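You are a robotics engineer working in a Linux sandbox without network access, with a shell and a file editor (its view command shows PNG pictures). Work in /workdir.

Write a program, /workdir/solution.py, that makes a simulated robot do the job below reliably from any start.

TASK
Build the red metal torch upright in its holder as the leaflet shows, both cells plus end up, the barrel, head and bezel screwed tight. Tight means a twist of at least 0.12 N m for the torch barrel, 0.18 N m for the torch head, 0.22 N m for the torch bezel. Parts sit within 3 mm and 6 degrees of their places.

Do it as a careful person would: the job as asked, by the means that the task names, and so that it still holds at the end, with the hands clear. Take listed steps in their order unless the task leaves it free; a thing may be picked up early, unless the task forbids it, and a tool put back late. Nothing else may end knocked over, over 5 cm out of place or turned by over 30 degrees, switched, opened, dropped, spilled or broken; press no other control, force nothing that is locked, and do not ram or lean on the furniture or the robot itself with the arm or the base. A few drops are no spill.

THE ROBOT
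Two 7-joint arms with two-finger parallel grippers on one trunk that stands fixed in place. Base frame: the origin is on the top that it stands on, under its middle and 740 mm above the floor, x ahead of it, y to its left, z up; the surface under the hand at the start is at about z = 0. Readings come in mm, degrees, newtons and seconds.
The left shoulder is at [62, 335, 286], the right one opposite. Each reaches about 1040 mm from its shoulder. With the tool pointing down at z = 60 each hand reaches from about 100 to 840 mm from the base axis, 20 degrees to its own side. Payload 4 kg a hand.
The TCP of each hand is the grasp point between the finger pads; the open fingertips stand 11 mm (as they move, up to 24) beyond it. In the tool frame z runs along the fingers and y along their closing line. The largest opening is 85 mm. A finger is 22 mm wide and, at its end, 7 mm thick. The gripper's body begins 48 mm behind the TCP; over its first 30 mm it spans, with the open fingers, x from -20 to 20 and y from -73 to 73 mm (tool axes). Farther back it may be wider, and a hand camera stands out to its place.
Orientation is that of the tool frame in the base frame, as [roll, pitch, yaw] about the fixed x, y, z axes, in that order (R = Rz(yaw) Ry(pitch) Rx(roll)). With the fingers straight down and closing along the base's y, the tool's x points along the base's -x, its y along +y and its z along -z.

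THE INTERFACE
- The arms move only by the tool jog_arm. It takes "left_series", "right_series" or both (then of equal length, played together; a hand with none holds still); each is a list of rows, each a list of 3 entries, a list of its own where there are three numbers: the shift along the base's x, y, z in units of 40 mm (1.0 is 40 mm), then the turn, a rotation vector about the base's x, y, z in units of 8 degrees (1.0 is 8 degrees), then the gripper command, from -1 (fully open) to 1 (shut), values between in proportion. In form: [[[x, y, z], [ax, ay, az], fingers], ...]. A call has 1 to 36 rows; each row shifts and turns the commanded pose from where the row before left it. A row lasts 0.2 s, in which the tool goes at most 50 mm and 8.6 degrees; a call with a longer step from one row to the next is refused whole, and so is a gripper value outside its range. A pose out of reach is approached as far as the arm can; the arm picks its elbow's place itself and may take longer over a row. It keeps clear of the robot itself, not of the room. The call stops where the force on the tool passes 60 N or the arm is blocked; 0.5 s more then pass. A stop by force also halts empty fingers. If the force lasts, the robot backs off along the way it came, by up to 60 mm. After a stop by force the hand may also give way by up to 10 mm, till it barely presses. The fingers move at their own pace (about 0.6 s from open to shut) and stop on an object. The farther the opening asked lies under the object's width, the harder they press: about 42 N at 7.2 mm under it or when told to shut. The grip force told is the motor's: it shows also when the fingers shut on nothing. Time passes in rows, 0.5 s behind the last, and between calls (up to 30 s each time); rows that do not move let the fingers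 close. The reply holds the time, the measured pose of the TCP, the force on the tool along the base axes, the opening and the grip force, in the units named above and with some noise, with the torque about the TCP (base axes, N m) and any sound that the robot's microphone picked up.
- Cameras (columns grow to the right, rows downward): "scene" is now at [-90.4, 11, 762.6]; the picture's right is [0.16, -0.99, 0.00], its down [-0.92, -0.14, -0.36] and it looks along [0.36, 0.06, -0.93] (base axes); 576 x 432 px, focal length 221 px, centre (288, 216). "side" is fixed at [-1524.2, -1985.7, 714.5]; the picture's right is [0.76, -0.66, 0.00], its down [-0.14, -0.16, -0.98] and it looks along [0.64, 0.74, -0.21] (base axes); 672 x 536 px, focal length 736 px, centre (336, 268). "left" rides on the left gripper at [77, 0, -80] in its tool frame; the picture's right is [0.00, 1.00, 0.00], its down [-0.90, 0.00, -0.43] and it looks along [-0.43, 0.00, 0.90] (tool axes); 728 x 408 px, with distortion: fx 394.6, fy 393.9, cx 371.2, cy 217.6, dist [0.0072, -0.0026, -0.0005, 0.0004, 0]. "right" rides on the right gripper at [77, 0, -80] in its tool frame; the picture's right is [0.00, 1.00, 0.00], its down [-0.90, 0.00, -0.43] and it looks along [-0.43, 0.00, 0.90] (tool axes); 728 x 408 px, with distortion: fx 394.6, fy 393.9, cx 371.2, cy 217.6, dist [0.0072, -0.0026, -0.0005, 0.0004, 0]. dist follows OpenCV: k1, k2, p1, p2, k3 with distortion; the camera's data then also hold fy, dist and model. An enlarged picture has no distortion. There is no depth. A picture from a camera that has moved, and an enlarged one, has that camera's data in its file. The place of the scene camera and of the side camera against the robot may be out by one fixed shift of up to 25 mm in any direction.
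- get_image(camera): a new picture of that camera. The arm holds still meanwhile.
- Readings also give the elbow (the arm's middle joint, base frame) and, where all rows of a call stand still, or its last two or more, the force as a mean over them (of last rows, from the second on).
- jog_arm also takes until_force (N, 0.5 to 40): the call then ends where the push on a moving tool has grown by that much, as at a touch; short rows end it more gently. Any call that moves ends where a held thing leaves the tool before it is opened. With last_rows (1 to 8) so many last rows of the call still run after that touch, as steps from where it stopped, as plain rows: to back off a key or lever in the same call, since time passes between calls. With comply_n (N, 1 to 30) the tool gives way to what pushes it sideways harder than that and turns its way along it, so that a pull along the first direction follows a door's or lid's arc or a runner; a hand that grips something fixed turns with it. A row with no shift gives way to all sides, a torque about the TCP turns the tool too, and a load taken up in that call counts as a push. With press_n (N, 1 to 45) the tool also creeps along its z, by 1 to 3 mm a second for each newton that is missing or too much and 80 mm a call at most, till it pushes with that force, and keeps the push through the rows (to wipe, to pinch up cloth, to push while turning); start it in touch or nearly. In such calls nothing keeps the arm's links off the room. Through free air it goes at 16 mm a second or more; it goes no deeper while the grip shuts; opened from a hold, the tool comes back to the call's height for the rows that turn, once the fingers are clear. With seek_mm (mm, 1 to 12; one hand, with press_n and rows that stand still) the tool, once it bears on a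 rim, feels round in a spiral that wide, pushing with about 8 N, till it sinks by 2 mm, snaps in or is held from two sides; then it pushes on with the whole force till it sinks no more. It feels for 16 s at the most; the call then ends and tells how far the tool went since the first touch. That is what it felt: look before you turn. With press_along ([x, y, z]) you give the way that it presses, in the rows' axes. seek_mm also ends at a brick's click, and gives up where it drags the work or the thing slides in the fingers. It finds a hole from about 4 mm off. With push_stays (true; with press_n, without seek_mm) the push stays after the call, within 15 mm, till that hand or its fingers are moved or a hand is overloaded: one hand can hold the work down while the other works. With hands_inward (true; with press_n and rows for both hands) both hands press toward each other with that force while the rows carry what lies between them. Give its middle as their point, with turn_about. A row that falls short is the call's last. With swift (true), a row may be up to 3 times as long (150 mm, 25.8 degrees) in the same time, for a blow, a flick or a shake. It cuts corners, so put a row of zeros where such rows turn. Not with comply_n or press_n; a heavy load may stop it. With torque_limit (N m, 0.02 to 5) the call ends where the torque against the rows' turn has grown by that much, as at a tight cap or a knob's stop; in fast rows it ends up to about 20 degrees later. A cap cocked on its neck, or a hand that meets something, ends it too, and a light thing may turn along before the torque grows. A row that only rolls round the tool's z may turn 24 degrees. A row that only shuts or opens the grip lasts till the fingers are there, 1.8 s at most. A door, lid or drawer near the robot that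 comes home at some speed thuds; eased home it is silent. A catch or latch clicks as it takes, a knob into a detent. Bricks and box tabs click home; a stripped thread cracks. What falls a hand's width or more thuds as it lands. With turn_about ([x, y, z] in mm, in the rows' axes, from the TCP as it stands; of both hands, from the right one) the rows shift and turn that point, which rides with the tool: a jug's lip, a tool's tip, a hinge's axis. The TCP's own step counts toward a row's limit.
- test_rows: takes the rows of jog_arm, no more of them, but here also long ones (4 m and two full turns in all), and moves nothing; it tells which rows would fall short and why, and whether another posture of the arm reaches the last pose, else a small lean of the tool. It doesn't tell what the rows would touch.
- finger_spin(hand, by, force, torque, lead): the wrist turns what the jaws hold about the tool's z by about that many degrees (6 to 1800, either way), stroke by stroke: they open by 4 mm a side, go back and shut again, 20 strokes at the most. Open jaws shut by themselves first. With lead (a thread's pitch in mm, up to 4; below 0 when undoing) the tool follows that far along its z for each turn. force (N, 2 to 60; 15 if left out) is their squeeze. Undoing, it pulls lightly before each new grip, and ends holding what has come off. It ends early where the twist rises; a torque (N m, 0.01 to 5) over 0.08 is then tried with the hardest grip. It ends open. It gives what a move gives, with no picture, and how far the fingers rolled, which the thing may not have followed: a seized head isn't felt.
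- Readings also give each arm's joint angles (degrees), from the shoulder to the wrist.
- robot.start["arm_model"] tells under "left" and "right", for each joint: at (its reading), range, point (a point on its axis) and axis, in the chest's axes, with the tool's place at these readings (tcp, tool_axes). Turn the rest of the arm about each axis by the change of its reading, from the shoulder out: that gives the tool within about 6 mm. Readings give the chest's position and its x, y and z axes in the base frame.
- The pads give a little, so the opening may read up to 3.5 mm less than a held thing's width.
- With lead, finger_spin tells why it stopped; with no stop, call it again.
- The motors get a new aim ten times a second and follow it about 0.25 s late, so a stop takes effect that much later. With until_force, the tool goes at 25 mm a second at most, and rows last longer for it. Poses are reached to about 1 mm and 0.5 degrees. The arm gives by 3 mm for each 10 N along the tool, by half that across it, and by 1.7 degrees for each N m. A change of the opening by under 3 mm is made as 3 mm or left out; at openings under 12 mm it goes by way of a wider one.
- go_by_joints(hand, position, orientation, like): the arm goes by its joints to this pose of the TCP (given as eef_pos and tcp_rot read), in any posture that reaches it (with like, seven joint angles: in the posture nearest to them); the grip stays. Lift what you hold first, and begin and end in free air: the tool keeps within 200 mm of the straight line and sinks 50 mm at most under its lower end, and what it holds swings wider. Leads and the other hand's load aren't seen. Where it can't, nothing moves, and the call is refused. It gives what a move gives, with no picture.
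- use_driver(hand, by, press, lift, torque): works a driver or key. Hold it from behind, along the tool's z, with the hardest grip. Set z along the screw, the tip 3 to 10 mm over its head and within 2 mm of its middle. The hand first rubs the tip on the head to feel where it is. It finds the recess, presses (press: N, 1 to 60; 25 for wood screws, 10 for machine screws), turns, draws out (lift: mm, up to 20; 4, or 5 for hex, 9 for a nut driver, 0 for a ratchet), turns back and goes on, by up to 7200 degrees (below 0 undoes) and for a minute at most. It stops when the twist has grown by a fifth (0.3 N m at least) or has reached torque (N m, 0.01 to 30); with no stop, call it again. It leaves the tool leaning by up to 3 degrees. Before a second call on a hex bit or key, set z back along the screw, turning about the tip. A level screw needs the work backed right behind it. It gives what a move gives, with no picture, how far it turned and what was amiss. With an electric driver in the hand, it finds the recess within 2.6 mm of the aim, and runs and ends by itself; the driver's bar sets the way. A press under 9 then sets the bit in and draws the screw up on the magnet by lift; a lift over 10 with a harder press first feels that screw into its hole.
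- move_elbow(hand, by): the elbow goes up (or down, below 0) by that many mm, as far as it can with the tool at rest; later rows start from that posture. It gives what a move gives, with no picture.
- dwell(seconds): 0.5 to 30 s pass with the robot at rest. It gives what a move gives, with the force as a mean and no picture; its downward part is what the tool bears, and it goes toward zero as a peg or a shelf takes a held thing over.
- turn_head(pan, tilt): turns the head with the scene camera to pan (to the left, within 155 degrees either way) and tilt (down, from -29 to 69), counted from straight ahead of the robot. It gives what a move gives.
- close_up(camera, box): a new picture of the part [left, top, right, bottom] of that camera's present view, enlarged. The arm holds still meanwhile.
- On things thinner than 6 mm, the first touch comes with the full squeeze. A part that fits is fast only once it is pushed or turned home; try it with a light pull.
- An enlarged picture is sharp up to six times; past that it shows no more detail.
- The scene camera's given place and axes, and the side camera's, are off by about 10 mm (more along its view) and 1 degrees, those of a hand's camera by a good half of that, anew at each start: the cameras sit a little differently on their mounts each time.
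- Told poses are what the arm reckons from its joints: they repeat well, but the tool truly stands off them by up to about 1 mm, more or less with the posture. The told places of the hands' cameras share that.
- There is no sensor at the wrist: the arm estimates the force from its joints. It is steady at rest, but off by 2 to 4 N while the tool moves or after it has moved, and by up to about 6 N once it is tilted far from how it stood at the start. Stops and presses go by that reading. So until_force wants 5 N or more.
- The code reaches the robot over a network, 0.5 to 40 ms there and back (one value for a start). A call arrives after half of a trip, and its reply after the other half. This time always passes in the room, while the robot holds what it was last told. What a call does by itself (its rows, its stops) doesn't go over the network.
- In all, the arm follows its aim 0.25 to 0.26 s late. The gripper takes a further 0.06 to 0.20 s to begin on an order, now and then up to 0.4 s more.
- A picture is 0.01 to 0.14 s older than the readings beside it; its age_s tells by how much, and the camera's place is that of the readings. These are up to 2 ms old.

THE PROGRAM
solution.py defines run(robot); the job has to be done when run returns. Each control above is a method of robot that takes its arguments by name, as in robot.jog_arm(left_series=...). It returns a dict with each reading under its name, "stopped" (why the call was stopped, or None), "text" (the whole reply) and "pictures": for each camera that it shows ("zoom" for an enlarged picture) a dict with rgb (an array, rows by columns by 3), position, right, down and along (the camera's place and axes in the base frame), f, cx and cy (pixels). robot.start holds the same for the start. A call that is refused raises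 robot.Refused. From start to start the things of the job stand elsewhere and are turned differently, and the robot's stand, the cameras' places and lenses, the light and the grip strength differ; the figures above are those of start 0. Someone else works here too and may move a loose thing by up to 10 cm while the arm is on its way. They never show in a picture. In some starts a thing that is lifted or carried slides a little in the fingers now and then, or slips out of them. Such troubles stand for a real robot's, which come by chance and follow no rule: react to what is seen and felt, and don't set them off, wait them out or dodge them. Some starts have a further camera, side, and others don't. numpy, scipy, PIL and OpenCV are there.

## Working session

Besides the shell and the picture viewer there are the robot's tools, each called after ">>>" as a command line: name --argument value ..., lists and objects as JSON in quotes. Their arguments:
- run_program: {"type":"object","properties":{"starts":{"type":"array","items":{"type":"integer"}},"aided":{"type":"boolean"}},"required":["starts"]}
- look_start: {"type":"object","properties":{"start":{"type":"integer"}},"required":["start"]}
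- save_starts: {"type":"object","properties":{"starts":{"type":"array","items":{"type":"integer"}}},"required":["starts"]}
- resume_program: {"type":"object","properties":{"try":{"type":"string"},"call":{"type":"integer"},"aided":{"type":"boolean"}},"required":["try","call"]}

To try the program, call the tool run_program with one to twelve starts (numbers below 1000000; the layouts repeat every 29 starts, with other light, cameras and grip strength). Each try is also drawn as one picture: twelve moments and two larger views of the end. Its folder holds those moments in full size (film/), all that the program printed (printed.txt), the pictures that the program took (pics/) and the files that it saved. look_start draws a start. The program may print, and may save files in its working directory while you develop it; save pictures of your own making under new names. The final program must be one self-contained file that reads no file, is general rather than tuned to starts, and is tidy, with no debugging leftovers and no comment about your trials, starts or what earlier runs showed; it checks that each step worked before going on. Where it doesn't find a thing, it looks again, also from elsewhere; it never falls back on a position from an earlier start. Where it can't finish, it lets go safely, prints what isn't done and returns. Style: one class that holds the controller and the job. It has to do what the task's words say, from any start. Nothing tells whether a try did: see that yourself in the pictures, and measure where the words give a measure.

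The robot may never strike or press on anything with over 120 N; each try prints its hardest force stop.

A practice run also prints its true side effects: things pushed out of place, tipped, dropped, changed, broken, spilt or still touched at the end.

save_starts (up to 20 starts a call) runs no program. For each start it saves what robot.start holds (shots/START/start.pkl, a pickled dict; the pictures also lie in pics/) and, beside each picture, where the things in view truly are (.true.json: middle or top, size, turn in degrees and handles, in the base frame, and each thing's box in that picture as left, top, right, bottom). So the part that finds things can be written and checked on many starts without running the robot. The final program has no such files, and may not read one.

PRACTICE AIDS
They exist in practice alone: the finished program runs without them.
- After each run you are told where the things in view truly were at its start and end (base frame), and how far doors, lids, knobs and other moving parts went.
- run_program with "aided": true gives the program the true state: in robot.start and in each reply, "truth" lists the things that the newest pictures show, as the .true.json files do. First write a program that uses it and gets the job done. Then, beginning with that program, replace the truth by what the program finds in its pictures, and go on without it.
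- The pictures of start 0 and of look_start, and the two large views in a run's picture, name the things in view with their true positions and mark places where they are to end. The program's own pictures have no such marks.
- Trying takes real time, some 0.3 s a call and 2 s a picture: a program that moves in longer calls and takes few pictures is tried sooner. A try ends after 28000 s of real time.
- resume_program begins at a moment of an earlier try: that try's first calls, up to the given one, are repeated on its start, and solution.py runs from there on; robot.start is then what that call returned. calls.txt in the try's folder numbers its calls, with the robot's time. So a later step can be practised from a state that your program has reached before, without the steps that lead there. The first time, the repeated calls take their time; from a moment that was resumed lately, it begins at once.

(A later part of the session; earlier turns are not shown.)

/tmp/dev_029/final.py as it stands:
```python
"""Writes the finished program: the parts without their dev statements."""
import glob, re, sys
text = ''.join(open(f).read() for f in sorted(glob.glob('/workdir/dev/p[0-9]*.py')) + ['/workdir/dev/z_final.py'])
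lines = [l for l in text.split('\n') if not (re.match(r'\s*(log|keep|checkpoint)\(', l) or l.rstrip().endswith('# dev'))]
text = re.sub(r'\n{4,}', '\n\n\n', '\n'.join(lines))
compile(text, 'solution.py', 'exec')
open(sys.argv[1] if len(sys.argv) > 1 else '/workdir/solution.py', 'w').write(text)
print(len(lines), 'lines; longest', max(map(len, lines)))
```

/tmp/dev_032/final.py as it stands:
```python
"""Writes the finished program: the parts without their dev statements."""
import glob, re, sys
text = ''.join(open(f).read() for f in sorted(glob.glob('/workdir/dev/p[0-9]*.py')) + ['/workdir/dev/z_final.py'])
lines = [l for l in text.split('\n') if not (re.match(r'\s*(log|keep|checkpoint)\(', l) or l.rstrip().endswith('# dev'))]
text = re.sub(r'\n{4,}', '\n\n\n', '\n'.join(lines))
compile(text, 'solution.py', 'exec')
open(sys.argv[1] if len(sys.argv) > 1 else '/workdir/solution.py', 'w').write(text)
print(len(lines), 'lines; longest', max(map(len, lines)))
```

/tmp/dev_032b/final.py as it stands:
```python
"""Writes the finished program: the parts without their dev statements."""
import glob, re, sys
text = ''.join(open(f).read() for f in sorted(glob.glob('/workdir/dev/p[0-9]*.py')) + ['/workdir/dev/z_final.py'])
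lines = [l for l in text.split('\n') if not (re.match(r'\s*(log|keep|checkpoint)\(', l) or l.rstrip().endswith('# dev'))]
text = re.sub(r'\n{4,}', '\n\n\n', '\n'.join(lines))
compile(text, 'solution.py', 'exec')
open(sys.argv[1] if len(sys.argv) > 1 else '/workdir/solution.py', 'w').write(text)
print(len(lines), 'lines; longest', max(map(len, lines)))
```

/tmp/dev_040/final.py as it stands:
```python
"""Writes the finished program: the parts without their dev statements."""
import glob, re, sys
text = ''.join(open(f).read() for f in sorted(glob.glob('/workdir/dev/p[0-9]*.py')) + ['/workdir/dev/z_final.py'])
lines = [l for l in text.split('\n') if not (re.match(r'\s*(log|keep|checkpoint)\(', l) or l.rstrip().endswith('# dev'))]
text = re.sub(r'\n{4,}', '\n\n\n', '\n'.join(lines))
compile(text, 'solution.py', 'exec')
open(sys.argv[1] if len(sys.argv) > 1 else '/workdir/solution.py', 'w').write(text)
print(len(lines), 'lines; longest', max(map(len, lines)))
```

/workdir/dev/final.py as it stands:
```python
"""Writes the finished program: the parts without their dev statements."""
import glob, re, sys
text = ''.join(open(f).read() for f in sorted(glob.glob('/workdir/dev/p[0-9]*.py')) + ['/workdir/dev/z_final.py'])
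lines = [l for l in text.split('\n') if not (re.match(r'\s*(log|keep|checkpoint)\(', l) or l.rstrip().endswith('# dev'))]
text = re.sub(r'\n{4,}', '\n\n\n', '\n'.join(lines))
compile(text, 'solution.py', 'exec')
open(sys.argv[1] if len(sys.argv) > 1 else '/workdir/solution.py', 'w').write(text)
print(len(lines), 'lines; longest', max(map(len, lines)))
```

```bash
cd /workdir; python3 dev/final.py; wc solution.py; python3 -m pyflakes solution.py 2>&1 | head; sed -n 1,420p solution.py
```

```text
2079 lines; longest 132
  2078  13815 111784 solution.py
python3.13: No module named pyflakes
"""Builds the metal torch in its holder, in the leaflet's order. Lengths are in mm, angles in degrees."""
import functools
import warnings
from types import SimpleNamespace as Record

import cv2
import numpy as np
from scipy import ndimage
from scipy.optimize import least_squares
from scipy.spatial.transform import Rotation

# A level tool has many equal sets of roll, pitch and yaw; any of them will do.
warnings.filterwarnings("ignore", "Gimbal lock")

UP = np.array([0.0, 0.0, 1.0])
HANDS = ("left", "right")
OTHER = {"left": "right", "right": "left"}


class Setback(Exception):
    """A step did not work; it may be tried again."""


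class Refusal(Setback):
    """The robot did not take a call."""


# A fit or a search that breaks down on a poor picture counts as a setback too.
FAULTS = (Setback, ValueError, IndexError, cv2.error)


# ---------------------------------------------------------------- geometry

def unit(v):
    return v / (np.linalg.norm(v, axis=-1, keepdims=True) + 1e-12)


def turns(axis, degrees):
    """Rotation matrices about one unit axis, for an angle or an array of them."""
    a = np.radians(degrees)[..., None, None]
    x, y, z = axis
    k = np.array([[0, -z, y], [z, 0, -x], [-y, x, 0]])
    return np.eye(3) + np.sin(a) * k + (1 - np.cos(a)) * (k @ k)


def tool_frame(yaw, tilt):
    """Fingers down and closing level, the camera's side toward yaw, the tips swung that way by tilt."""
    return turns(UP, yaw) @ np.diag([1.0, -1.0, -1.0]) @ turns([0, 1, 0], tilt)


def grid(*axes):
    """Every combination of the given values, as one flat array for each."""
    return [a.ravel() for a in np.meshgrid(*[np.asarray(a, float) for a in axes], indexing="ij")]


def cylinder(foot, top, radius):
    foot, top = np.array(foot, float), np.array(top, float)
    return np.r_[(foot + top) / 2, unit(top - foot), np.linalg.norm(top - foot) / 2, radius]


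def cylinder_distance(points, cylinders):
    """Signed distance from each point to the nearest of the cylinders."""
    best = np.full(points.shape[:-1], 1e4, np.float32)
    for c in np.float32(cylinders):
        d = points - c[:3]
        along = d @ c[3:6]
        across = np.sqrt(np.maximum(np.einsum("...i,...i", d, d) - along ** 2, 0)) - c[7]
        along = np.abs(along) - c[6]
        outside = np.hypot(np.maximum(along, 0), np.maximum(across, 0))
        best = np.minimum(best, outside + np.minimum(np.maximum(along, across), 0))
    return best


# ---------------------------------------------------------------- the arms

def arm_from(model, chest):
    """The arm's joints with all readings at zero, in the base frame."""
    R, t = np.eye(3), np.zeros(3)
    points, axes = [], []
    for point, axis, at in zip(model["point"], model["axis"], model["at"]):
        point, axis = np.array(point), unit(np.array(axis))
        points.append(R @ point + t + chest)
        axes.append(np.round(R @ axis))
        back = turns(axis, -at)
        t, R = R @ (point - back @ point) + t, R @ back
    points, tcp = np.array(points), R @ np.array(model["tcp"]) + t + chest
    low, high = np.array(model["range"], float).T
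    return Record(points=points, axes=np.array(axes), tcp=tcp, low=low, high=high,
                  tool=np.round(R @ np.array(model["tool_axes"]).T), shoulder=np.r_[points[0, :2], points[1, 2]],
                  upper=points[3, 2] - points[1, 2], fore=points[5, 2] - points[3, 2], hand=tcp[2] - points[5, 2])


def forward(arm, q):
    """TCP, tool axes, joint points and joint axes for each row of joint angles."""
    q = np.atleast_2d(q)
    R, t = np.tile(np.eye(3), (len(q), 1, 1)), np.zeros((len(q), 3))
    points, axes = [], []
    for k in range(7):
        points.append(R @ arm.points[k] + t)
        axes.append(R @ arm.axes[k])
        R = R @ turns(arm.axes[k], q[:, k])
        t = points[-1] - R @ arm.points[k]
    return R @ arm.tcp + t, R @ arm.tool, np.stack(points, 1), np.stack(axes, 1)


def follow(arm, q, p, R, steps=3):
    """The least joint motion from q to the poses, as a jog makes it; NaN where they are out of reach."""
    lost = np.isnan(q[:, 0])
    q = np.nan_to_num(q)
    for step in range(steps + 1):
        at, frame, points, axes = forward(arm, q)
        off = np.hstack([(p - at) / 300, Rotation.from_matrix(R @ frame.transpose(0, 2, 1)).as_rotvec()])
        if step < steps:
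            J = np.concatenate([np.cross(axes, at[:, None] - points) / 300, axes], 2)
            gain = np.linalg.solve(J.transpose(0, 2, 1) @ J + 1e-5 * np.eye(6), off[..., None])
            q = q + np.clip(np.degrees((J @ gain)[..., 0]), -25, 25)
    q[lost | (np.linalg.norm(off, axis=1) > 0.002) | (joint_room(arm, q) < 0)] = np.nan
    return q


def joint_room(arm, q):
    """Degrees left to the nearest joint limit, beyond a reserve."""
    return (np.minimum(q - arm.low, arm.high - q) - [8, 8, 8, 3, 8, 3, 6]).min(-1)


def ball_joint(R, small):
    """Angles about z, y and z that make R, with the one at index small within a quarter turn."""
    a = np.degrees(np.stack([np.arctan2(R[:, 1, 2], R[:, 0, 2]), np.arccos(np.clip(R[:, 2, 2], -1, 1)),
                             np.arctan2(R[:, 2, 1], -R[:, 2, 0])], 1))
    return np.where(np.abs(a[:, [small]]) > 90, a * [1, -1, 1] + [180, 0, 180], a)


def inverse(arm, p, R, swivel):
    """Joint angles for the poses with the elbow up, swung sideways by swivel; NaN where out of reach."""
    d = p - arm.hand * R[:, :, 2] - arm.shoulder
    n, d = np.clip(np.linalg.norm(d, axis=1), 200, arm.upper + arm.fore - 1), unit(d)
    up = unit(UP - d * d[:, 2:])
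    side, s = np.cross(up, d), np.radians(swivel)[:, None]
    up, side = np.cos(s) * up + np.sin(s) * side, np.cos(s) * side - np.sin(s) * up
    lift = np.arccos((arm.upper ** 2 + n ** 2 - arm.fore ** 2) / (2 * arm.upper * n))[:, None]
    bend = 180 - np.degrees(np.arccos((arm.upper ** 2 + arm.fore ** 2 - n ** 2) / (2 * arm.upper * arm.fore)))
    z = np.cos(lift) * d + np.sin(lift) * up
    upper = np.stack([np.cross(side, z), side, z], 2)
    wrist = (upper @ turns([0, 1, 0], bend)).transpose(0, 2, 1) @ R @ arm.tool.T
    q = np.hstack([ball_joint(upper, 2), bend[:, None], ball_joint(wrist, 0)])
    return follow(arm, (q * arm.axes.sum(1) + 180) % 360 - 180, p, R, 4)


def tip_length(width):
    """How far the fingertips stand beyond the TCP at this opening."""
    return np.sqrt(57.15 ** 2 - (width / 2 - 5) ** 2) - 32.2


def finger_balls(width):
    """Balls (x, y, z, radius) in the tool frame that fill the two finger pads."""
    tip, y = tip_length(width), width / 2
    return np.array([(x, side * (y + r), tip - back, r) for side in (-1, 1)
                     for back, r, xs in ((3.7, 3.7, (-7.5, 0, 7.5)), (11, 4, (-7.5, 0, 7.5)),
                                         (20, 6, (-6, 6)), (31, 7, (-6, 6))) for x in xs])


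def body_balls(width):
    """Balls that fill the gripper's linkage and body, its camera and the wrist."""
    tip, y = tip_length(width), width / 2
    balls = [(79, 0, -93, 25), (-41, 0, -88, 23), (-41, 0, -110, 23), (0, 0, -105, 42), (0, 0, -140, 42),
             (0, 0, -175, 42), (0, 0, -215, 43), (0, 0, -260, 52)]
    for side in (-1, 1):
        balls += [(55, side * 20, -148, 31), (0, side * 18, -69, 23), (0, side * 52, -68, 22),
                  (0, side * (y + 54) / 2, (tip - 112) / 2, 22)]
        balls += [(x, side * (y + 19), tip - 45, 14) for x in (-6, 6)]
    return np.array(balls, float)


def link_balls(points):
    """Centres (for each posture) and radii of balls that fill the upper arm and the forearm."""
    shoulder, elbow, wrist = points[:, [1]], points[:, [3]], points[:, [5]]
    upper, fore = np.linspace(0, 1, 8)[:, None], np.linspace(0, 1, 7)[1:, None]
    centres = np.concatenate([shoulder + upper * (elbow - shoulder), elbow + fore * (wrist - elbow)], 1)
    return centres, np.array([64, 58, 50, 50, 50, 50, 58, 64, 56, 48, 44, 44, 46, 56.0])


PARKED = np.array([0, -8, 0, 32, 0, 95, 0.0])
MAST = [cylinder((0, 0, 0), (0, 0, 85), 54), cylinder((-10, 0, 100), (-165, 0, 740), 18),
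        cylinder((-165, 0, 700), (-165, 0, 950), 110)]
MAST += [cylinder((x, 0, 82), (x, 0, 120), 39) for x in (-88, -45, 0, 42)]


# ---------------------------------------------------------------- pictures

def picture_from(shot):
    axes = Rotation.from_matrix(np.array([shot["right"], shot["down"], shot["along"]], float).T).as_matrix()
    return Record(rgb=np.ascontiguousarray(shot["rgb"], np.uint8), at=np.array(shot["position"], float), axes=axes,
                  focal=np.array([shot["f"], shot.get("fy", shot["f"])], float),
                  centre=np.array([shot["cx"], shot["cy"]], float) - 0.5,
                  dist=np.array(shot.get("dist", np.zeros(5)), float))


def project(picture, points):
    """Pixel (column, row) of each base point; far outside the picture for what lies behind the camera."""
    d = (points - picture.at) @ picture.axes
    x, y = (np.clip(d[..., k] / np.maximum(d[..., 2], 1e-3), -3, 3) for k in (0, 1))
    if picture.dist.any():
        k1, k2, p1, p2, k3 = picture.dist
        r = np.minimum(x * x + y * y, 2)
        x, y = x * k + 2 * p1 * x * y + p2 * (r + 2 * x * x), y * k + p1 * (r + 2 * y * y) + 2 * p2 * x * y
    return np.stack([x, y], -1) * picture.focal + picture.centre


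def in_frame(picture, pixels, border=0):
    return ((pixels >= border) & (pixels <= np.array(picture.rgb.shape[1::-1]) - 1 - border)).all(-1)


def sample(image, pixels):
    """The image's values at a two-dimensional array of pixels."""
    return cv2.remap(image, np.float32(pixels), None, cv2.INTER_LINEAR, borderMode=cv2.BORDER_REPLICATE)


def tints(rgb):
    """Red against green, blue against green and brightness, as logarithms."""
    r, g, b = np.moveaxis(np.log(np.float32(rgb) + 12), -1, 0)
    return np.stack([r - g, b - g, g], -1)


def mat_tint(rgb):
    """The tints of the green mat in this picture, or None if it shows none."""
    t = tints(rgb[::4, ::4]).reshape(-1, 3)
    t = t[(t[:, 0] + t[:, 1] < -0.45) & (t[:, 1] < 0) & (t[:, 1] - t[:, 0] > -0.15) & (t[:, 2] > 4)]
    return np.median(t, 0) if len(t) > 200 else None


def is_mat(t):
    """Where tints, taken against the mat's, are those of the mat in light or shade."""
    shade = np.minimum(t[..., 2], 0)
    return (np.abs(t[..., 0] + 0.06 * shade) < 0.13) & (np.abs(t[..., 1]) < 0.1) & (t[..., 2] > -1.0)


def screened(eye, points, balls):
    """Which points are hidden from the eye by any of the balls (x, y, z, radius)."""
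    rays = np.float32(points.reshape(-1, 3) - eye)
    length = np.linalg.norm(rays, axis=1)
    to_ball = np.float32(balls[:, :3] - eye)
    along = np.clip((rays / length[:, None]) @ to_ball.T, 0, length[:, None])
    hidden = ((to_ball ** 2).sum(1) - along ** 2 < balls[:, 3] ** 2) & (along > 0) & (along < length[:, None])
    return hidden.any(1).reshape(points.shape[:-1])


def disc(radius):
    return cv2.getStructuringElement(cv2.MORPH_ELLIPSE, (2 * int(radius) + 1,) * 2)


# ---------------------------------------------------------------- the parts and their shapes

MATERIALS = "mbnckwgrlox"
GRAIN = 0.25


def outline(sides, profile, stretch=1.0):
    """One piece of a part: a round or many-sided section along a profile 'radius,height,material ...'.

    The profile runs outward along the foot, up the outside and inward over the top. A capital
    material marks a corner of the profile that shows as a reliable edge."""
    rows = [row.split(",") for row in profile.split()]
    corners, materials = np.array([row[:2] for row in rows], float), [row[2] for row in rows]
    dots = np.int32(np.round(corners / GRAIN))
    skin = np.zeros(dots.max(0)[::-1] + 2, np.uint8)
    solid = cv2.fillPoly(skin.copy(), [dots], 1)
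    for a, b, material in zip(dots.tolist(), dots[1:].tolist(), materials):
        cv2.line(skin, a, b, MATERIALS.index(material.lower()))
    depth, nearest = ndimage.distance_transform_edt(skin == 0, return_indices=True)
    return Record(sides=sides, stretch=stretch, corners=corners, materials=materials,
                  chart=solid * (depth > 0) * skin[tuple(nearest)])


PIECES = {
    "holder": [outline(4, "0,0,b 37,0,b 37,7.5,B 0,7.5,b", 54 / 37),
               outline(6, "16.4,8,c 26,8,C 26,22,C 17.6,22,C 16.4,20.3,c 16.4,8,c")],
    "peg": [outline(4, "0,0,c 28,0,c 28,7.5,C 0,7.5,c"), outline(0, "0,7.5,c 12.8,7.5,c 12.8,24,c 11.3,28,c 0,28,c")],
    "cap": [outline(6, "0,0,k 16,0,K 16,22,K 0,22,k"),
            outline(0, "0,22,x 13.2,22,x 13.2,29.6,w 12,31,W 6,31,G 0,31,g")],
    "barrel": [outline(0, "13.7,0,r 16,0,R 16,24,r 16.5,24,r 16.5,80,r 16,80,r 16,106,X 15.3,106,x 15.3,114,r "
                          "14.5,116,R 13.7,116,R 13.7,0,r")],
    "cell": [outline(0, "0,0,w 13.1,0,N 13.1,32,W 13.1,47.7,w 12.4,48.5,W 3.3,48.5,w 3.3,50,w 0,50,w")],
    "led": [outline(0, "0,0,o 12.6,0,O 13.3,1,o 13.3,6,o 14.6,6,o 14.6,11.4,G 13.9,12,g 10.1,12.3,W 2.8,12.3,g "
                       "2.3,14,g 0,14,g")],
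    "head": [outline(0, "15.7,0,k 19,0,K 19.3,13,k 19,13,k 23.5,29,k 23.5,32,k 22.2,32.5,x 22.1,40,K 21.4,42,K "
                        "19.9,42,K 18,28,k 10,20,k 15.7,18,k 15.7,0,k")],
    "reflector": [outline(0, "3.9,0,X 8.5,0,X 19.1,20,X 21.65,20,x 21.65,23,W 17.4,23,X 3.9,2,x 3.9,0,x")],
    "lens": [outline(0, "0,0,l 15.5,0,l 17,5,l 21.7,5,L 21.7,10,L 0,10,l")],
    "bezel": [outline(0, "22.5,0,r 25.5,0,R 25.8,13,r 25.5,16.5,r 24.3,20,R 19,20,R 19,17,r 22.5,17,r 22.5,0,r")],
}
HEIGHT = {name: max(piece.corners[:, 1].max() for piece in pieces) for name, pieces in PIECES.items()}
WIDTH = {name: 2 * pieces[0].corners[:, 0].max() for name, pieces in PIECES.items()}
RADIUS = {**{name: width / 2 for name, width in WIDTH.items()}, "holder": 65.5, "peg": 39.6, "cap": 18.5}


def thing_at(name, at, R=np.eye(3)):
    """A part with the middle of its foot at this place and its axis along the third column of R."""
    return Record(name=name, at=np.array(at, float), R=np.array(R))


def changed(record, **fields):
    return Record(**{**vars(record), **fields})


def on_axis(thing, share):
    return thing.at + thing.R[:, 2] * HEIGHT[thing.name] * share


def span(name):
    """The radius of a ball round the part's middle that holds it."""
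    return np.hypot(RADIUS[name], HEIGHT[name] / 2)


def thing_cylinders(thing):
    """Cylinders that take up the thing's room."""
    found = []
    for piece in PIECES[thing.name]:
        (_, foot), (r, top) = piece.corners.min(0), piece.corners.max(0)
        posts = [(0, 0, top, r * (1.15 if piece.sides == 6 else 1))]
        if piece.sides == 4:
            long, bolts = r * piece.stretch, 4 * (thing.name == "holder")
            posts = [(0, s * (long - r), top, r) for s in (-1, 1)]
            posts += [(x, y, top + bolts, 11) for x in (10 - r, r - 10) for y in (10 - long, long - 10)]
        found += [cylinder(thing.at + thing.R @ (x, y, foot), thing.at + thing.R @ (x, y, z), radius)
                  for x, y, z, radius in posts]
    return found


def section(piece, count):
    """Points round a piece of radius 1, and the level outward normals there."""
    a = (np.arange(count) + 0.5) * 2 * np.pi / count
    face = np.round(a * piece.sides / (2 * np.pi)) * 2 * np.pi / piece.sides if piece.sides else a
    points = np.c_[np.cos(a), piece.stretch * np.sin(a), 0 * a] / np.cos(a - face)[:, None]
    return points, np.c_[np.cos(face), np.sin(face), 0 * a]


def pierce(thing, origins, directions, stride=0.6):
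    """The material that each ray meets first in the thing; 0 where it misses."""
    origins, directions = np.float32((origins - thing.at) @ thing.R), np.float32(directions @ thing.R)
    nearest = (([0, 0, HEIGHT[thing.name] / 2] - origins) * directions).sum(1, keepdims=True)
    along = np.float32(np.maximum(nearest + np.arange(-span(thing.name), span(thing.name), stride), 0.8))
    x, y, z = (origins[..., [k]] + along * directions[:, [k]] for k in range(3))
    met = np.zeros(x.shape, np.uint8)
    for piece in PIECES[thing.name]:
        faces = np.arange(piece.sides // 2) * 2 * np.pi / max(piece.sides, 1)
        r = np.max([np.abs(np.cos(a) * x + np.sin(a) / piece.stretch * y) for a in faces], 0) if piece.sides else np.hypot(x, y)
        met = np.maximum(met, cv2.remap(piece.chart, np.float32(r / GRAIN), z / GRAIN, cv2.INTER_NEAREST))
    return met[np.arange(len(met)), (met > 0).argmax(1)]


def edges(thing, picture, others=()):
    """Points on the thing's edges that the picture shows and the edges' directions, in the thing's frame."""
    eye = (picture.at - thing.at) @ thing.R
    points, directions = [], []
    for piece in PIECES[thing.name]:
        ring, out = section(piece, 72)
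        rises = unit(np.diff(piece.corners, axis=0))
        for k, ((r, z), material) in enumerate(zip(piece.corners, piece.materials)):
            if material.isupper():
                rim = r * ring + z * UP
                seen = np.any([((eye - rim) * (rise[1] * out - rise[0] * UP)).sum(1) > 0
                               for rise in rises[max(k - 1, 0):k + 1]], 0)
                points.append(rim[seen])
                directions.append(np.cross(UP, out[seen]))
            if k < len(rises) and not piece.sides and rises[k, 1] > 0.5 and piece.corners[k + 1, 1] > z + 3:
                end = piece.corners[k + 1]
                lean = (r + (eye[2] - z) * rises[k, 0] / rises[k, 1]) / (np.hypot(*eye[:2]) + 1e-6)
                for turn in (-np.arccos(lean), np.arccos(lean)) if abs(lean) < 1 else ():
                    side = turns(UP, np.degrees(turn)) @ unit(eye * [1, 1, 0])
                    length = (end[1] - z) * np.hypot(*unit(eye - z * UP)[:2])
                    line = np.linspace(piece.corners[k], end, int(length / 1.5) + 3)[1:-1]
                    points.append(line[:, :1] * side + line[:, 1:] * UP)
                    directions.append(np.tile(rises[k, 0] * side + rises[k, 1] * UP, (len(line), 1)))
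    points, directions = np.vstack(points), np.vstack(directions)
    if not len(points):
        return points, directions
    placed = points @ thing.R.T + thing.at
    seen = in_frame(picture, project(picture, placed), 3) & ~screened(picture.at, placed, picture.screens)
    for solid in (thing, *others):
        seen &= pierce(solid, placed, unit(picture.at - placed)) == 0
    return points[seen], directions[seen]


def nudged(thing, x, frame=np.eye(3)):
    """The thing shifted along and turned about the frame's axes, round its top."""
    turn, top = Rotation.from_rotvec(frame @ x[3:], degrees=True).as_matrix(), on_axis(thing, 1)
    return changed(thing, at=top + turn @ (thing.at - top) + frame @ x[:3], R=turn @ thing.R)


def spun(thing, degrees):
    """The thing turned about the vertical through its middle."""
    turn, middle = turns(UP, degrees), on_axis(thing, 0.5)
    return changed(thing, at=middle + turn @ (thing.at - middle), R=turn @ thing.R)


def misses(camera, thing, match):
    """How far the thing's edges lie from the matched ones, softened for outliers, in units of their scatter."""
    pixels = project(camera, match.points @ thing.R.T + thing.at)
    miss = ((pixels - match.pixels) * match.normals).sum(1) / match.scatter
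    return miss / (1 + miss ** 2) ** 0.25


def fit_edges(picture, thing, sigma, search=3.0, frame=np.eye(3), others=()):
    """Refines a thing's pose on its edges in the picture, sought up to search away.

    sigma holds how far it may be shifted along and turned about the frame's axes. The result is a
    copy of the thing, whose 'fit' is the share of its edges that were found."""
    points, directions = edges(thing, picture, others)
    if len(points) < 30:
        return changed(thing, fit=0.0)
    scale = picture.focal[0] / np.linalg.norm(on_axis(thing, 1) - picture.at)
    image = cv2.GaussianBlur(np.sqrt(np.float32(picture.rgb) + 4), (0, 0), max(0.6, 0.1 * scale))
    x, sigma, step = np.zeros(6), np.array(sigma, float), max(0.3, 0.06 * scale)

    def pixels_at(y, local=points):
        pose = nudged(thing, y, frame)
        return project(picture, local @ pose.R.T + pose.at)

    def contrast(reach):
```

```bash
cd /workdir; sed -n 420,900p solution.py
```

```text
    def contrast(reach):
        """Edge strength across each edge point, out to reach either way."""
        pixels = pixels_at(x)
        normals = unit(pixels_at(x, points + 0.1 * directions) - pixels) @ [[0, 1], [-1, 0]]
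        offsets = np.arange(-int(reach / step) - 2, int(reach / step) + 3) * step
        colours = sample(image, pixels[:, None] + offsets[:, None] * normals[:, None])
        strength = np.linalg.norm(colours[:, 4:] - colours[:, :-4], axis=2)
        return pixels, normals, offsets[2:-2], strength / (strength + 0.8)

    if search:
        pixels, normals, offsets, strength = contrast(1.6 * search * scale + 2)
        shifts = np.c_[tuple(grid(*[np.linspace(-search, search, int(8 * search) + 1) * scale] * 2))]
        index = np.clip(np.round((normals @ shifts.T - offsets[0]) / step).astype(int), 0, len(offsets) - 1)
        goal = pixels + shifts[np.take_along_axis(ndimage.maximum_filter1d(strength, 5), index, 1).sum(0).argmax()]
        x = least_squares(lambda y: np.r_[(pixels_at(y) - goal).ravel() / scale, y / sigma], x).x
    for window in (1.5, 1.0, 0.7, 0.5, 0.4):
        reach = max(window * scale, 1.6)
        pixels, normals, offsets, strength = contrast(reach)
        peak = (strength[:, 1:-1] >= strength[:, :-2]) & (strength[:, 1:-1] >= strength[:, 2:])
        merit = peak * strength[:, 1:-1] * (1 - 0.5 * (offsets[1:-1] / reach) ** 2)
        found, offset = merit.max(1) > 0.2, offsets[1:-1][merit.argmax(1)]
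        match = Record(points=points[found], pixels=(pixels + offset[:, None] * normals)[found],
                       normals=normals[found], scatter=max(0.12 * scale, 0.3))
        x = least_squares(lambda y: np.r_[misses(picture, nudged(thing, y, frame), match) / 4, y / sigma],
                          x, max_nfev=12).x
    fitted = nudged(thing, x, frame)
    strength = merit.max(1)[found] * (np.abs(misses(picture, fitted, match)) < 1.5)
    return changed(fitted, match=match, fit=np.clip((strength - 0.2) / 0.3, 0, 1).sum() / len(points))


def shifted_camera(camera, x):
    """The camera moved along and turned about its own axes."""
    return changed(camera, at=camera.at + camera.axes @ x[:3],
                   axes=camera.axes @ Rotation.from_rotvec(x[3:], degrees=True).as_matrix())


def adjust_views(thing, sigma, frame, sightings, mount):
    """The shift of a hand's camera and the thing's pose that best explain (picture, match) pairs of it.

    sigma is as for fit_edges, and mount tells likewise how far the camera may sit from its known place."""
    spread = np.r_[mount, sigma, np.tile([0.4, 0.4, 0.4, 0.06, 0.06, 0.06], len(sightings))]

    def residuals(x):
        rows = (x * spread).reshape(-1, 6)
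        pose = nudged(thing, rows[1], frame)
        return np.concatenate([x] + [misses(shifted_camera(picture, rows[0] + own), pose, match) / 4
                                     for (picture, match), own in zip(sightings, rows[2:])])

    rows = (least_squares(residuals, np.zeros(len(spread)), max_nfev=40).x * spread).reshape(-1, 6)
    return rows[0], nudged(thing, rows[1], frame)


def upright(thing):
    return thing.R[2, 2] > 0.95


def on_end(thing):
    """Whether the part stands upright or upside down."""
    return abs(thing.R[2, 2]) > 0.95


def lowest(thing):
    """The height of the part's lowest point."""
    r, z = np.vstack([piece.corners for piece in PIECES[thing.name]]).T
    return thing.at[2] + (z * thing.R[2, 2] - r * np.hypot(*thing.R[:2, 2])).min()


def lean_of(thing):
    """The angle between the part's axis and the vertical."""
    return np.degrees(np.arccos(np.clip(thing.R[2, 2], -1, 1)))


def doubts(thing, across, rise, lean):
    """The sigma and frame for a fit of a thing whose place, height and lean are in doubt by this much."""
    if on_end(thing):
        return [across, across, rise, lean, lean, 5 if PIECES[thing.name][0].sides else 0.01], np.eye(3)
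    return [across, across, rise, 0.01, lean, 5], turns(UP, np.degrees(np.arctan2(thing.R[1, 2], thing.R[0, 2])))


def best_fit(picture, thing, doubt, search, others):
    """The best of the edge fits that start from the poses with which the thing's own may be confused."""
    sigma, frame = doubts(thing, *doubt)
    guesses = [spun(thing, spin) for spin in (range(-28, 30, 7) if thing.name == "cap" else (0, -6, 6) if sigma[5] > 1 else (0,))]
    if not on_end(thing) and search > 5:
        guesses = [changed(guess, at=guess.at + shift * guess.R[:, 2]) for guess in guesses for shift in (0, -8, 8)]
    fits = [fit_edges(picture, guess, sigma, search, frame, others) for guess in guesses]
    return fit_edges(picture, max(fits, key=lambda fit: fit.fit), sigma, 0, frame, others)


def joint_fit(pictures, thing, search, others):
    """The pose of a thing that may lean or lie high, from several pictures together."""
    seen = max((best_fit(picture, thing, (5, 2, 2), search, others) for picture in pictures), key=lambda fit: fit.fit)
    for reach, doubt in ((4, (5, 5, 5)), (1, (3, 3, 3)), (0, (0.5, 0.5, 0.2))):
        sigma, frame = doubts(seen, *doubt)
        fits = [fit_edges(picture, seen, np.minimum(sigma, [5, 5, 2, 2, 2, 2]), reach, frame, others) for picture in pictures]
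        sightings = [(picture, fit.match) for picture, fit in zip(pictures, fits) if fit.fit > 0.35]
        seen = adjust_views(seen, sigma, frame, sightings, np.full(6, 1e-3))[1]
    return changed(seen, fit=np.mean([fit.fit for fit in fits]))


def fit_mount(pictures, holder, others):
    """The shift of a hand's camera and the holder's pose, from pictures of the holder from all round it."""
    def fitted(picture, shift, guess, search):
        return fit_edges(shifted_camera(picture.told, shift), guess, [15, 15, 3, 0.3, 0.3, 5], search, others=others)

    fits = [max((fitted(picture, np.r_[0, 0, back, 0, 0, 0], spun(holder, spin), 24)
                 for back in range(-28, 29, 7) for spin in (-6, 0, 6)), key=lambda fit: fit.fit) for picture in pictures]
    for search in (10, 3, 1):
        sightings = [(picture.told, fit.match) for picture, fit in zip(pictures, fits) if fit.fit > 0.6]
        shift, holder = adjust_views(holder, *doubts(holder, 15, 0.01, 0.01), sightings, [6, 6, 10, 0.6, 0.6, 0.6])
        fits = [fitted(picture, shift, holder, search) for picture in pictures]
    if sum(fit.fit > 0.6 and apart(fit, holder) < 2 for fit in fits) < 4:
        raise Setback("the holder is not clear enough in the %s hand's pictures" % pictures[0].hand)
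    return shift, holder


# ---------------------------------------------------------------- finding the parts by their colours

PITCH = 1.5
PLANE = 12.0
# For each material: its tints against the mat's, and how widely they spread.
COLOURS = {
    "m": ((0.02, 0.01, -0.15), (0.06, 0.04, 0.30)),  # mat
    "b": ((0.23, 0.24, -0.20), (0.09, 0.05, 0.25)),  # blue
    "n": ((0.00, 0.18, -0.45), (0.25, 0.08, 0.35)),  # navy
    "c": ((0.49, 0.10, 0.35), (0.05, 0.04, 0.28)),  # cream
    "k": ((0.20, 0.09, -1.40), (0.20, 0.09, 0.45)),  # black
    "w": ((0.46, 0.16, 0.35), (0.05, 0.04, 0.25)),  # white
    "g": ((0.58, -0.30, 0.20), (0.12, 0.28, 0.30)),  # gold
    "r": ((1.60, 0.16, -1.05), (0.40, 0.08, 0.38)),  # red
    "l": ((0.32, 0.13, 0.10), (0.04, 0.03, 0.10)),  # clear
    "o": ((0.40, -0.45, -0.35), (0.25, 0.35, 0.40)),  # gold that mirrors the mat
    "x": ((0.44, 0.15, 0.05), (0.07, 0.04, 0.40)),  # silver
}


def evidence(rgb, tint):
    """For each material, how much likelier it makes these colours than mat or clutter do (a logarithm)."""
    t, odds = tints(rgb) - tint, {}
    for material, (mean, spread) in COLOURS.items():
        off = ((t - np.float32(mean)) / np.float32(spread)) ** 2
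        odds[material] = np.minimum(np.exp(-0.5 * off.sum(-1)) * 0.15 / np.prod(spread), 8)
    # Red metal may mirror or lie in deep shade; gold and the lens may shine.
    odds["r"] = np.maximum(odds["r"], 5 * ((t[..., 0] > 0.62) & (np.abs(t[..., 1] - 0.13) < 0.19)))
    odds["g"] = np.maximum(odds["g"], 8 * (rgb[..., :2].min(-1) > 240))
    odds["l"] = np.maximum(odds["l"], odds["x"] / 4)
    return np.log((0.3 + np.array([odds[material] for material in MATERIALS])) / (1 + odds["m"] / 2))


def likeness(picture, thing, tint, others=()):
    """The evidence that the picture's colours give for the thing at its pose: the mean, and one that favours small patches."""
    ball = np.random.default_rng(0).uniform(-1, 1, (1500, 3)) * [RADIUS[thing.name], RADIUS[thing.name], HEIGHT[thing.name] / 2]
    points = on_axis(thing, 0.5) + ball @ thing.R.T
    pixels, materials = project(picture, points), pierce(thing, picture.at[None], unit(points - picture.at))
    seen = (materials > 0) & in_frame(picture, pixels) & ~screened(picture.at, points, picture.screens)
    for other in others:
        seen &= pierce(other, points, unit(picture.at - points)) == 0
    if seen.sum() < 30:
        return 0.0, 0.0
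    materials = materials[seen]
    odds = evidence(sample(picture.rgb, pixels[None, seen])[0], tint)[materials, np.arange(len(materials))]
    return odds.mean(), np.average(odds, weights=np.bincount(materials)[materials] ** -0.6)


def resting(name, lie, spin, middle=(0, 0, 0)):
    """A part on the bench with its axis turned from upright by lie, toward the heading spin."""
    thing = thing_at(name, np.zeros(3), turns(UP, spin) @ turns([0, 1, 0], lie))
    return changed(thing, at=np.r_[(middle - on_axis(thing, 0.5))[:2], -lowest(thing)])


def propped(thing, spin, floor):
    """The part as it might be with one side up on a plate or another part, leaning further toward the heading spin."""
    tilted = thing_at(thing.name, np.zeros(3), turns(turns(UP, spin)[:, 1], 14) @ thing.R)
    return changed(tilted, at=np.r_[(on_axis(thing, 0.5) - on_axis(tilted, 0.5))[:2], floor - lowest(tilted)])


def lies(name):
    """How far from upright the part's axis may come to rest."""
    return 0, *{"reflector": (56,), "head": (81,), "cap": (90, 109)}.get(name, (90,)), 180


def end_for_end(thing):
    if on_end(thing):
        return changed(thing, at=on_axis(thing, 1), R=thing.R @ turns([0, 1, 0], 180))
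    return spun(thing, 180)


def spins(name, lie):
    sides = PIECES[name][0].sides
    return range(0, 360 if lie % 180 else 180 if name == "holder" else 360 // sides if sides else 1, 15)


@functools.lru_cache(maxsize=None)
def stencil(name, lie, spin, slant, height):
    """A resting part and a rim of mat round it, seen from above its x axis and cast on the level PLANE.

    Gives a sample of places (in steps of PITCH), their materials, and the area that each stands for."""
    thing = resting(name, lie, spin)
    eye = height * np.array([np.tan(np.radians(slant)), 0, 1])
    middle = eye + (on_axis(thing, 0.5) - eye) * (height - PLANE) / (height - on_axis(thing, 0.5)[2])
    pitch = PITCH * (2 if span(name) > 40 else 1)
    steps = np.arange(-1, 1, pitch / (1.5 * span(name) + 8)) * (1.5 * span(name) + 8)
    places = np.c_[tuple(grid(steps, steps, [0]))] + middle
    met = pierce(thing, eye[None], unit(places - eye), 0.9)
    away = pitch * ndimage.distance_transform_edt(met.reshape(len(steps), -1) == 0).ravel()
    chosen = np.random.default_rng(0).permutation(np.flatnonzero((away == 0) | (np.abs(away - 5.2) < 3)))
    return places[chosen[:600], :2] / PITCH, met[chosen[:600]].astype(int), pitch ** 2 * max(len(chosen) / 600, 1)


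def spot_things(picture, kinds):
    """The resting parts of these kinds (name, lie) that the picture shows.

    Each has a 'fit', the mean evidence on it, lessened where its colours go on beyond it."""
    tint, reach = mat_tint(picture.rgb), picture.at[2]
    if tint is None:
        return []
    steps = np.arange(-reach - 120, reach + 120, PITCH)
    plane = np.stack(np.meshgrid(picture.at[0] + steps, picture.at[1] + steps, [PLANE], indexing="ij"), -1)[:, :, 0]
    pixels = project(picture, plane)
    shown = in_frame(picture, pixels, 2)
    coarse = shown[::3, ::3].copy()
    coarse[coarse] = ~screened(picture.at, plane[::3, ::3][coarse], picture.screens + [0, 0, 0, 2])
    shown &= np.kron(coarse, np.ones((3, 3), bool))[:len(steps), :len(steps)]
    rgb = sample(cv2.GaussianBlur(picture.rgb, (0, 0), 0.3 * picture.focal[0] / reach + 0.1), pixels)[shown]
    odds, mat = np.zeros((len(MATERIALS),) + shown.shape, np.float32), np.zeros(shown.shape, np.float32)
    odds[:, shown], mat[shown] = evidence(rgb, tint), is_mat(tints(rgb) - tint)
    away = plane[..., :2] - picture.at[:2]
    seeds = (cv2.blur(shown - mat, (35, 35)) > 0.12) & (cv2.blur(mat, (75, 75)) > 0.08) & shown
    seeds = 2 * np.argwhere((seeds & (np.linalg.norm(away, axis=2) < reach))[::2, ::2])
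    tiles = (seeds // int(reach / 8 / PITCH)) @ [1000, 1]
    height, found = int(1.3 ** round(np.log(reach) / np.log(1.3))), []
    for tile in np.unique(tiles):
        cells = seeds[tiles == tile] @ [len(steps), 1]
        x, y = -away.reshape(-1, 2)[cells].mean(0)
        azimuth, slant = np.degrees(np.arctan2(y, x)), np.degrees(np.arctan2(np.hypot(x, y), reach))
        turn = turns(UP, azimuth)[:2, :2].T
        for name, lie in kinds:
            tried = []
            for spin in spins(name, lie):
                places, materials, area = stencil(name, lie, spin, 5 * round(slant / 5), height)
                offsets = np.round(places @ turn).astype(int) @ [len(steps), 1]
                weights, index = np.where(materials, 1, 0.4), offsets + materials * shown.size
                few = cells[np.argsort(-odds.take(cells[:, None] + index[:50], mode="clip") @ weights[:50])[:10]]
                scores = odds.take(few[:, None] + index, mode="clip") @ weights * area
                tried.append((scores.max(), spin, few[scores.argmax()], offsets, materials))
            score, spin, cell, offsets, materials = max(tried, key=lambda entry: entry[0])
            body, rim, materials = cell + offsets[materials > 0], cell + offsets[materials == 0], materials[materials > 0]
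            seen = shown.take(body, mode="clip").mean()
            fit = odds.take(body + materials * shown.size, mode="clip").mean() / max(seen, 0.8)
            if fit > 0.4 and seen > 0.6 and mat.take(rim, mode="clip").mean() > 0.25:
                thing = resting(name, lie, spin + azimuth, plane.reshape(-1, 3)[cell])
                found.append((score, changed(thing, fit=fit), body, rim, np.bincount(materials) / len(body)))
    claimed, kept = np.zeros(shown.shape, bool), []
    for _, thing, body, rim, shares in sorted(found, key=lambda entry: -entry[0]):
        if claimed.take(body, mode="clip").mean() < 0.4:
            own = np.zeros(shown.shape, np.uint8)
            own.put(body, 1, mode="clip")
            claimed |= (cv2.morphologyEx(own, cv2.MORPH_CLOSE, disc(4)) > 0) & (odds[np.flatnonzero(shares)].max(0) > 0)
            alike = odds[np.flatnonzero(shares > 0.25)].max(0) > 0.3
            kept.append((thing, rim[(alike | ~shown).take(rim, mode="clip")], len(rim)))
    return [changed(thing, fit=thing.fit * (1 - (1 - 0.6 * claimed.take(beyond, mode="clip")).sum() / count) ** 2)
            for thing, beyond, count in kept]


def shows(picture, thing):
    """Whether the thing's place is in the picture, unscreened and seen steeply enough to be spotted."""
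    middle = on_axis(thing, 0.5)
    return bool(in_frame(picture, project(picture, middle), 20) and unit(picture.at - middle)[2] > 0.73
                and not screened(picture.at, middle[None], picture.screens + [0, 0, 0, 3])[0])


def apart(a, b):
    return np.linalg.norm((on_axis(a, 0.5) - on_axis(b, 0.5))[:2])


def coincide(a, b):
    """Whether two things seem to be in the same place. The barrel may be on the peg."""
    return apart(a, b) < 22 and {a.name, b.name} != {"barrel", "peg"}


def gather(pictures, kinds):
    """The parts that the pictures agree on, surest first; 'fit' is the mean over the pictures that show their place."""
    groups = []
    for thing in sorted((t for picture in pictures for t in spot_things(picture, kinds)), key=lambda t: -t.fit):
        group = next((g for g in groups if g[0].name == thing.name and coincide(g[0], thing)
                      and g[0].R[:, 2] @ thing.R[:, 2] > 0.9), None)
        groups.append([thing]) if group is None else group.append(thing)
    things = []
    for group in groups:
        fits, chances = [t.fit for t in group], sum(shows(picture, group[0]) for picture in pictures)
        shift = np.average([on_axis(t, 0.5) for t in group], 0, fits) - on_axis(group[0], 0.5)
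        things.append(changed(group[0], at=group[0].at + shift, fit=sum(fits) / (max(chances, len(fits)) + 0.5)))
    return sorted(things, key=lambda t: -t.fit)


AS_LAID_OUT = [(name, 0) for name in PIECES] + [("barrel", 90)]


# ---------------------------------------------------------------- the bench

CELL = 4.0
TALLEST = 280.0
BENCH = np.stack(np.meshgrid(np.arange(-360, 720, CELL), np.arange(-1000, 1000, CELL), [0.0], indexing="ij"), -1)[:, :, 0]
LEVELS = np.arange(0, TALLEST, 2 * CELL)
LEAFLET = Record(half=210.0, deep=193.0, slope=np.radians(54))


def bench_view(picture):
    """For each cell of the bench: whether the picture shows it, whether as bare mat and whether as paper."""
    pixels, tint = project(picture, BENCH), mat_tint(picture.rgb)
    shown = in_frame(picture, pixels, 3) & (tint is not None)
    shown[shown] = ~screened(picture.at, BENCH[shown], picture.screens + [0, 0, 0, 3])
    t = sample(tints(picture.rgb) - (0 if tint is None else tint), pixels)
    return shown, shown & is_mat(t), shown & (np.abs(t[..., :2] - (0.47, 0.12)).max(-1) < 0.1) & (t[..., 2] > -0.1)


def find_leaflets(bare, paper):
    """The leaflets' lower edges, from the share of pictures that show each cell as mat and as paper.

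    Each is given as its middle and axes: toward its back, along the edge, up."""
    side, found = np.float32(paper - bare), []
    offsets = np.stack(np.meshgrid(*[np.arange(-62, 63) * CELL] * 2, [0.0], indexing="ij"), -1)[:, :, 0]
    best, heading = np.full(side.shape, -1.0), np.zeros(side.shape)
    for yaw in range(360):
        back, along, _ = np.moveaxis(offsets @ turns(UP, yaw), -1, 0)
        within = np.abs(along) < LEAFLET.half
        edge = np.clip(back / CELL, -1, 1) * (np.abs(back) < 14) * within
        ends = np.where(within, 1, -1) * (np.abs(np.abs(along) - LEAFLET.half) < 24) * (np.abs(back - 10) < 10)
        kernel = 0.7 * edge / np.abs(edge).sum() + 0.3 * ends / np.abs(ends).sum()
        score = cv2.filter2D(side, -1, np.float32(kernel), borderType=cv2.BORDER_CONSTANT)
        heading[score > best], best = yaw, np.maximum(best, score)
    while best.max() > 0.55:
        cell = np.unravel_index(best.argmax(), best.shape)
        found.append(Record(at=BENCH[cell], R=turns(UP, heading[cell]), fit=best.max()))
        best[np.linalg.norm(BENCH - BENCH[cell], axis=-1) < 1.8 * LEAFLET.half] = 0
    return found


def leaflet_distance(points, leaflet):
    """Signed distance to the wedge under a leaflet, or a little less."""
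    back, along, up = np.moveaxis((points - leaflet.at) @ leaflet.R, -1, 0)
    face = up * np.cos(LEAFLET.slope) - back * np.sin(LEAFLET.slope)
    sides = np.stack([face, np.abs(along) - LEAFLET.half, back - LEAFLET.deep])
    return np.maximum(np.hypot(*np.maximum(sides[:2], 0)) + np.minimum(sides.max(0), 0), sides[2])


# ---------------------------------------------------------------- the steps, and how the parts are gripped

PLATE = 8.0
LEAD = 1.5
THREAD = 1080.0
FIRM = 0.7
# So many tries, or seconds, without headway end the job.
TRIES, PATIENCE = 16, 2400.0
# For each part in the leaflet's order: the height of its foot where it is let go and where it then rests, the part
# that it is aimed by, and the least twist (N m) that makes it tight. Of the two cells, the upper one is listed.
STEPS = [Record(name=name, let_go=let_go, rest=rest, guide=guide, twist=twist) for name, let_go, rest, guide, twist in (
    ("cap", 8, 8, "holder", 0), ("barrel", 34.5, 34.5, "cap", 0.12), ("cell", 108, 89, "barrel", 0),
    ("led", 141, 140, "barrel", 0), ("head", 140, 139.5, "led", 0.18), ("reflector", 159.5, 157.5, "head", 0),
    ("lens", 177, 175, "reflector", 0), ("bezel", 173, 172.5, "lens", 0.22))]
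GRIP_HEIGHT = {"cap": 15.5, "barrel": 86, "cell": 39, "led": 4.5, "head": 21, "reflector": 18, "lens": 3.5, "bezel": 4}
TURN_HEIGHT = {"barrel": 98, "head": 30.5, "bezel": 13}
# How far from upright a part is let go on its way there, best first: it then lies still or tips the right way.
RELEASE = {"cap": (90, 100), "led": (78, 88, 100), "head": (81, 90, 100), "reflector": (56, 78, 90, 100), "lens": (78, 86)}
# The parts that may wedge in the torch: how far off they then are at most, and the radius at which to press them.
WEDGED = {"led": Record(across=4, high=3.5, lean=18, rim=10), "reflector": Record(across=8, high=9, lean=35, rim=19)}
SLANTS = (-50, -35, -20, 0, 15, 28, 40)
TILT_COST = {tilt: 1.5 * abs(tilt) + 20 * (tilt < 0) for tilt in (0, 12, 24, -12, 36, -24, 48, -36, 60, -48)}
# The room that the hands leave to the mast and to the arms' bases: as a rule, and for a part that is close by them.
BERTHS = (10, 2)
DRAG_LIFT = 10.0


def grip_opening(name):
    """What the fingers are told to shut to: delicate parts get a light grip."""
    return WIDTH[name] - 5 if name in ("reflector", "lens") else 0


def convincing(seen):
    """Whether the edges and colours that were measured are those of the part.

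    Shiny faces mirror the mat on a standing barrel and on a part that has fallen over, so there edges count for more."""
    if seen.name == "barrel" and upright(seen):
        return seen.fit > 0.48
    if not upright(seen) and seen.fit > 0.72:
        return seen.likeness > -1.1
    return seen.likeness > -0.2 and seen.fit + 0.15 * min(seen.likeness, 1) > 0.6


def sits_at(seen, seat):
    return apart(seen, seat) < 4 and -6 < seen.at[2] - seat.at[2] < 2.5 and lean_of(seen) < (3 if seen.name == "led" else 5)


def wedged(seen, seat):
    """Whether the part is in its place but askew, so that a press will bring it home."""
    limits = WEDGED.get(seen.name)
    return limits is not None and (apart(seen, seat) < limits.across and lean_of(seen) < limits.lean
                                   and abs(seen.at[2] - seat.at[2]) < limits.high)


def grip_at(height, pad, tilt, cost=0, lean=0, roll=0, widths=(0, 0)):
    """A grip with the tool's point 'pad' on the part's axis at this height, and the tool tilted from that axis.

    On a lying part the tool may lean to a side, and be rolled to close along the axis. What the fingers
    then hold measures between the widths."""
    return Record(height=height, pad=np.array(pad, float), tilt=tilt, cost=cost, lean=lean, roll=roll, widths=widths)


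def standing_grips(thing):
    name, width = thing.name, WIDTH[thing.name]
    for tilt, cost in TILT_COST.items():
        sine = np.sin(np.radians(tilt))
        x = -np.clip(25 * sine, -6, 6) * (1 if upright(thing) else 1.5)
        rise = (11 - abs(x)) * abs(sine)
        height = GRIP_HEIGHT[name] + rise if upright(thing) else min(HEIGHT[name] - 0.5, 40) - rise
        yield grip_at(height, (x, 0, tip_length(width - 2)), tilt if upright(thing) else tilt % 360 - 180, cost,
                      widths=(width, width))


def lying_grips(thing):
    name, widths = thing.name, (WIDTH[thing.name], 2 * RADIUS[thing.name])
    tip, length = tip_length(widths[0] - 2), HEIGHT[name]
    for side, share in zip(*grid((1, -1), (0.6, 0.75, 0.4) + (0.9, 0.1) * (name == "barrel"))):
        cost = 10 * (side < 0) + 200 * abs(share - 0.6)
        for slant, floor in zip(*grid(SLANTS, (3, 8))):
            sine, cosine = np.abs([np.sin(np.radians(slant)), np.cos(np.radians(slant))])
            depth = max(4, (on_axis(thing, share)[2] - lowest(thing) - floor - 11 * sine) / cosine)
            yield grip_at(share * length, (0, 0, tip - depth), side * (lean_of(thing) + slant),
                          cost + abs(slant + 35) / 2 + 6 * floor, widths=widths)
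        for lean in (-18, 18):
            yield grip_at(share * length, (0, 0, tip - 4), side * lean_of(thing), cost + 150, lean, widths=widths)
    if name in ("cap", "cell", "head", "bezel"):
        for lean, roll in zip(*grid((0, -20, 20, -40, 40), (90, -90))):
            yield grip_at(length / 2, (0, 0, tip_length(length - 2) - 4), 90, 200 + abs(lean), lean, roll, (length, length))


def grips_on(thing):
    """The grips to carry the part by, best first."""
    return sorted((standing_grips if on_end(thing) else lying_grips)(thing), key=lambda grip: grip.cost)


def turning_grips(name):
    """Grips for screwing, best first, with the part's widest band in the middle of the pads."""
    pad = (0, 0, tip_length(WIDTH[name] - 2) - 12)
    return [grip_at(TURN_HEIGHT[name], pad, tilt, cost) for tilt, cost in TILT_COST.items() if cost < 80]


def azimuths(thing, grip):
    """The sides of the part from which it can be gripped."""
    if not on_end(thing):
        return np.array([180.0 * (grip.tilt < 0) + grip.lean])
    return np.arange(30.0, 390, 60 if thing.name == "cap" else 15)


def tool_poses(thing, grip, sides):
    R = thing.R @ tool_frame(sides, grip.tilt) @ turns(UP, grip.roll)
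    return thing.at + grip.height * thing.R[:, 2] - R @ grip.pad, R


def skin(thing):
    """Points all over the part's surface."""
    rings = [r * section(piece, 24)[0] + z * UP for piece in PIECES[thing.name]
             for a, b in zip(piece.corners, piece.corners[1:])
             for r, z in np.linspace(a, b, int(np.linalg.norm(b - a) / 5) + 1, endpoint=False)]
    return np.vstack(rings) @ thing.R.T + thing.at


def pinches(thing, rng, count=3000):
    """Random tool poses with the fingertips a little past the part's axis, the squarest first, and the width to be held."""
    tilt, lean = rng.uniform(-45, 65, count), rng.uniform(-25, 25, count)
    R = tool_frame(rng.uniform(-180, 180, count), tilt) @ turns([1, 0, 0], lean)
    tips = on_axis(thing, rng.uniform(0.15, 0.85, (count, 1))) + 5 * R[:, :, 2] + rng.uniform(-6, 6, (count, 1)) * R[:, :, 0]
    x, y, z = np.moveaxis(np.float32(skin(thing) - tips[:, None]) @ np.float32(R), -1, 0)
    between = (np.abs(x) < 13) & (z < 2)
    low, high = np.where(between, y, 42).min(1), np.where(between, y, -42).max(1)
    tips, width = tips + (low + high)[:, None] / 2 * R[:, :, 1], high - low
    floor = tips[:, 2] - 11 * np.abs(R[:, 2, 0]) - (width / 2 + 13) * np.abs(R[:, 2, 1])
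    order = np.argsort(np.abs(width - WIDTH[thing.name]) + np.abs(tilt) / 10 + np.abs(lean) / 5)
    order = order[((floor > 2) & (width > 15) & (width < 65))[order]]
    return tips[order] - tip_length(width[order, None] - 2) * R[order, :, 2], R[order], width[order]
```

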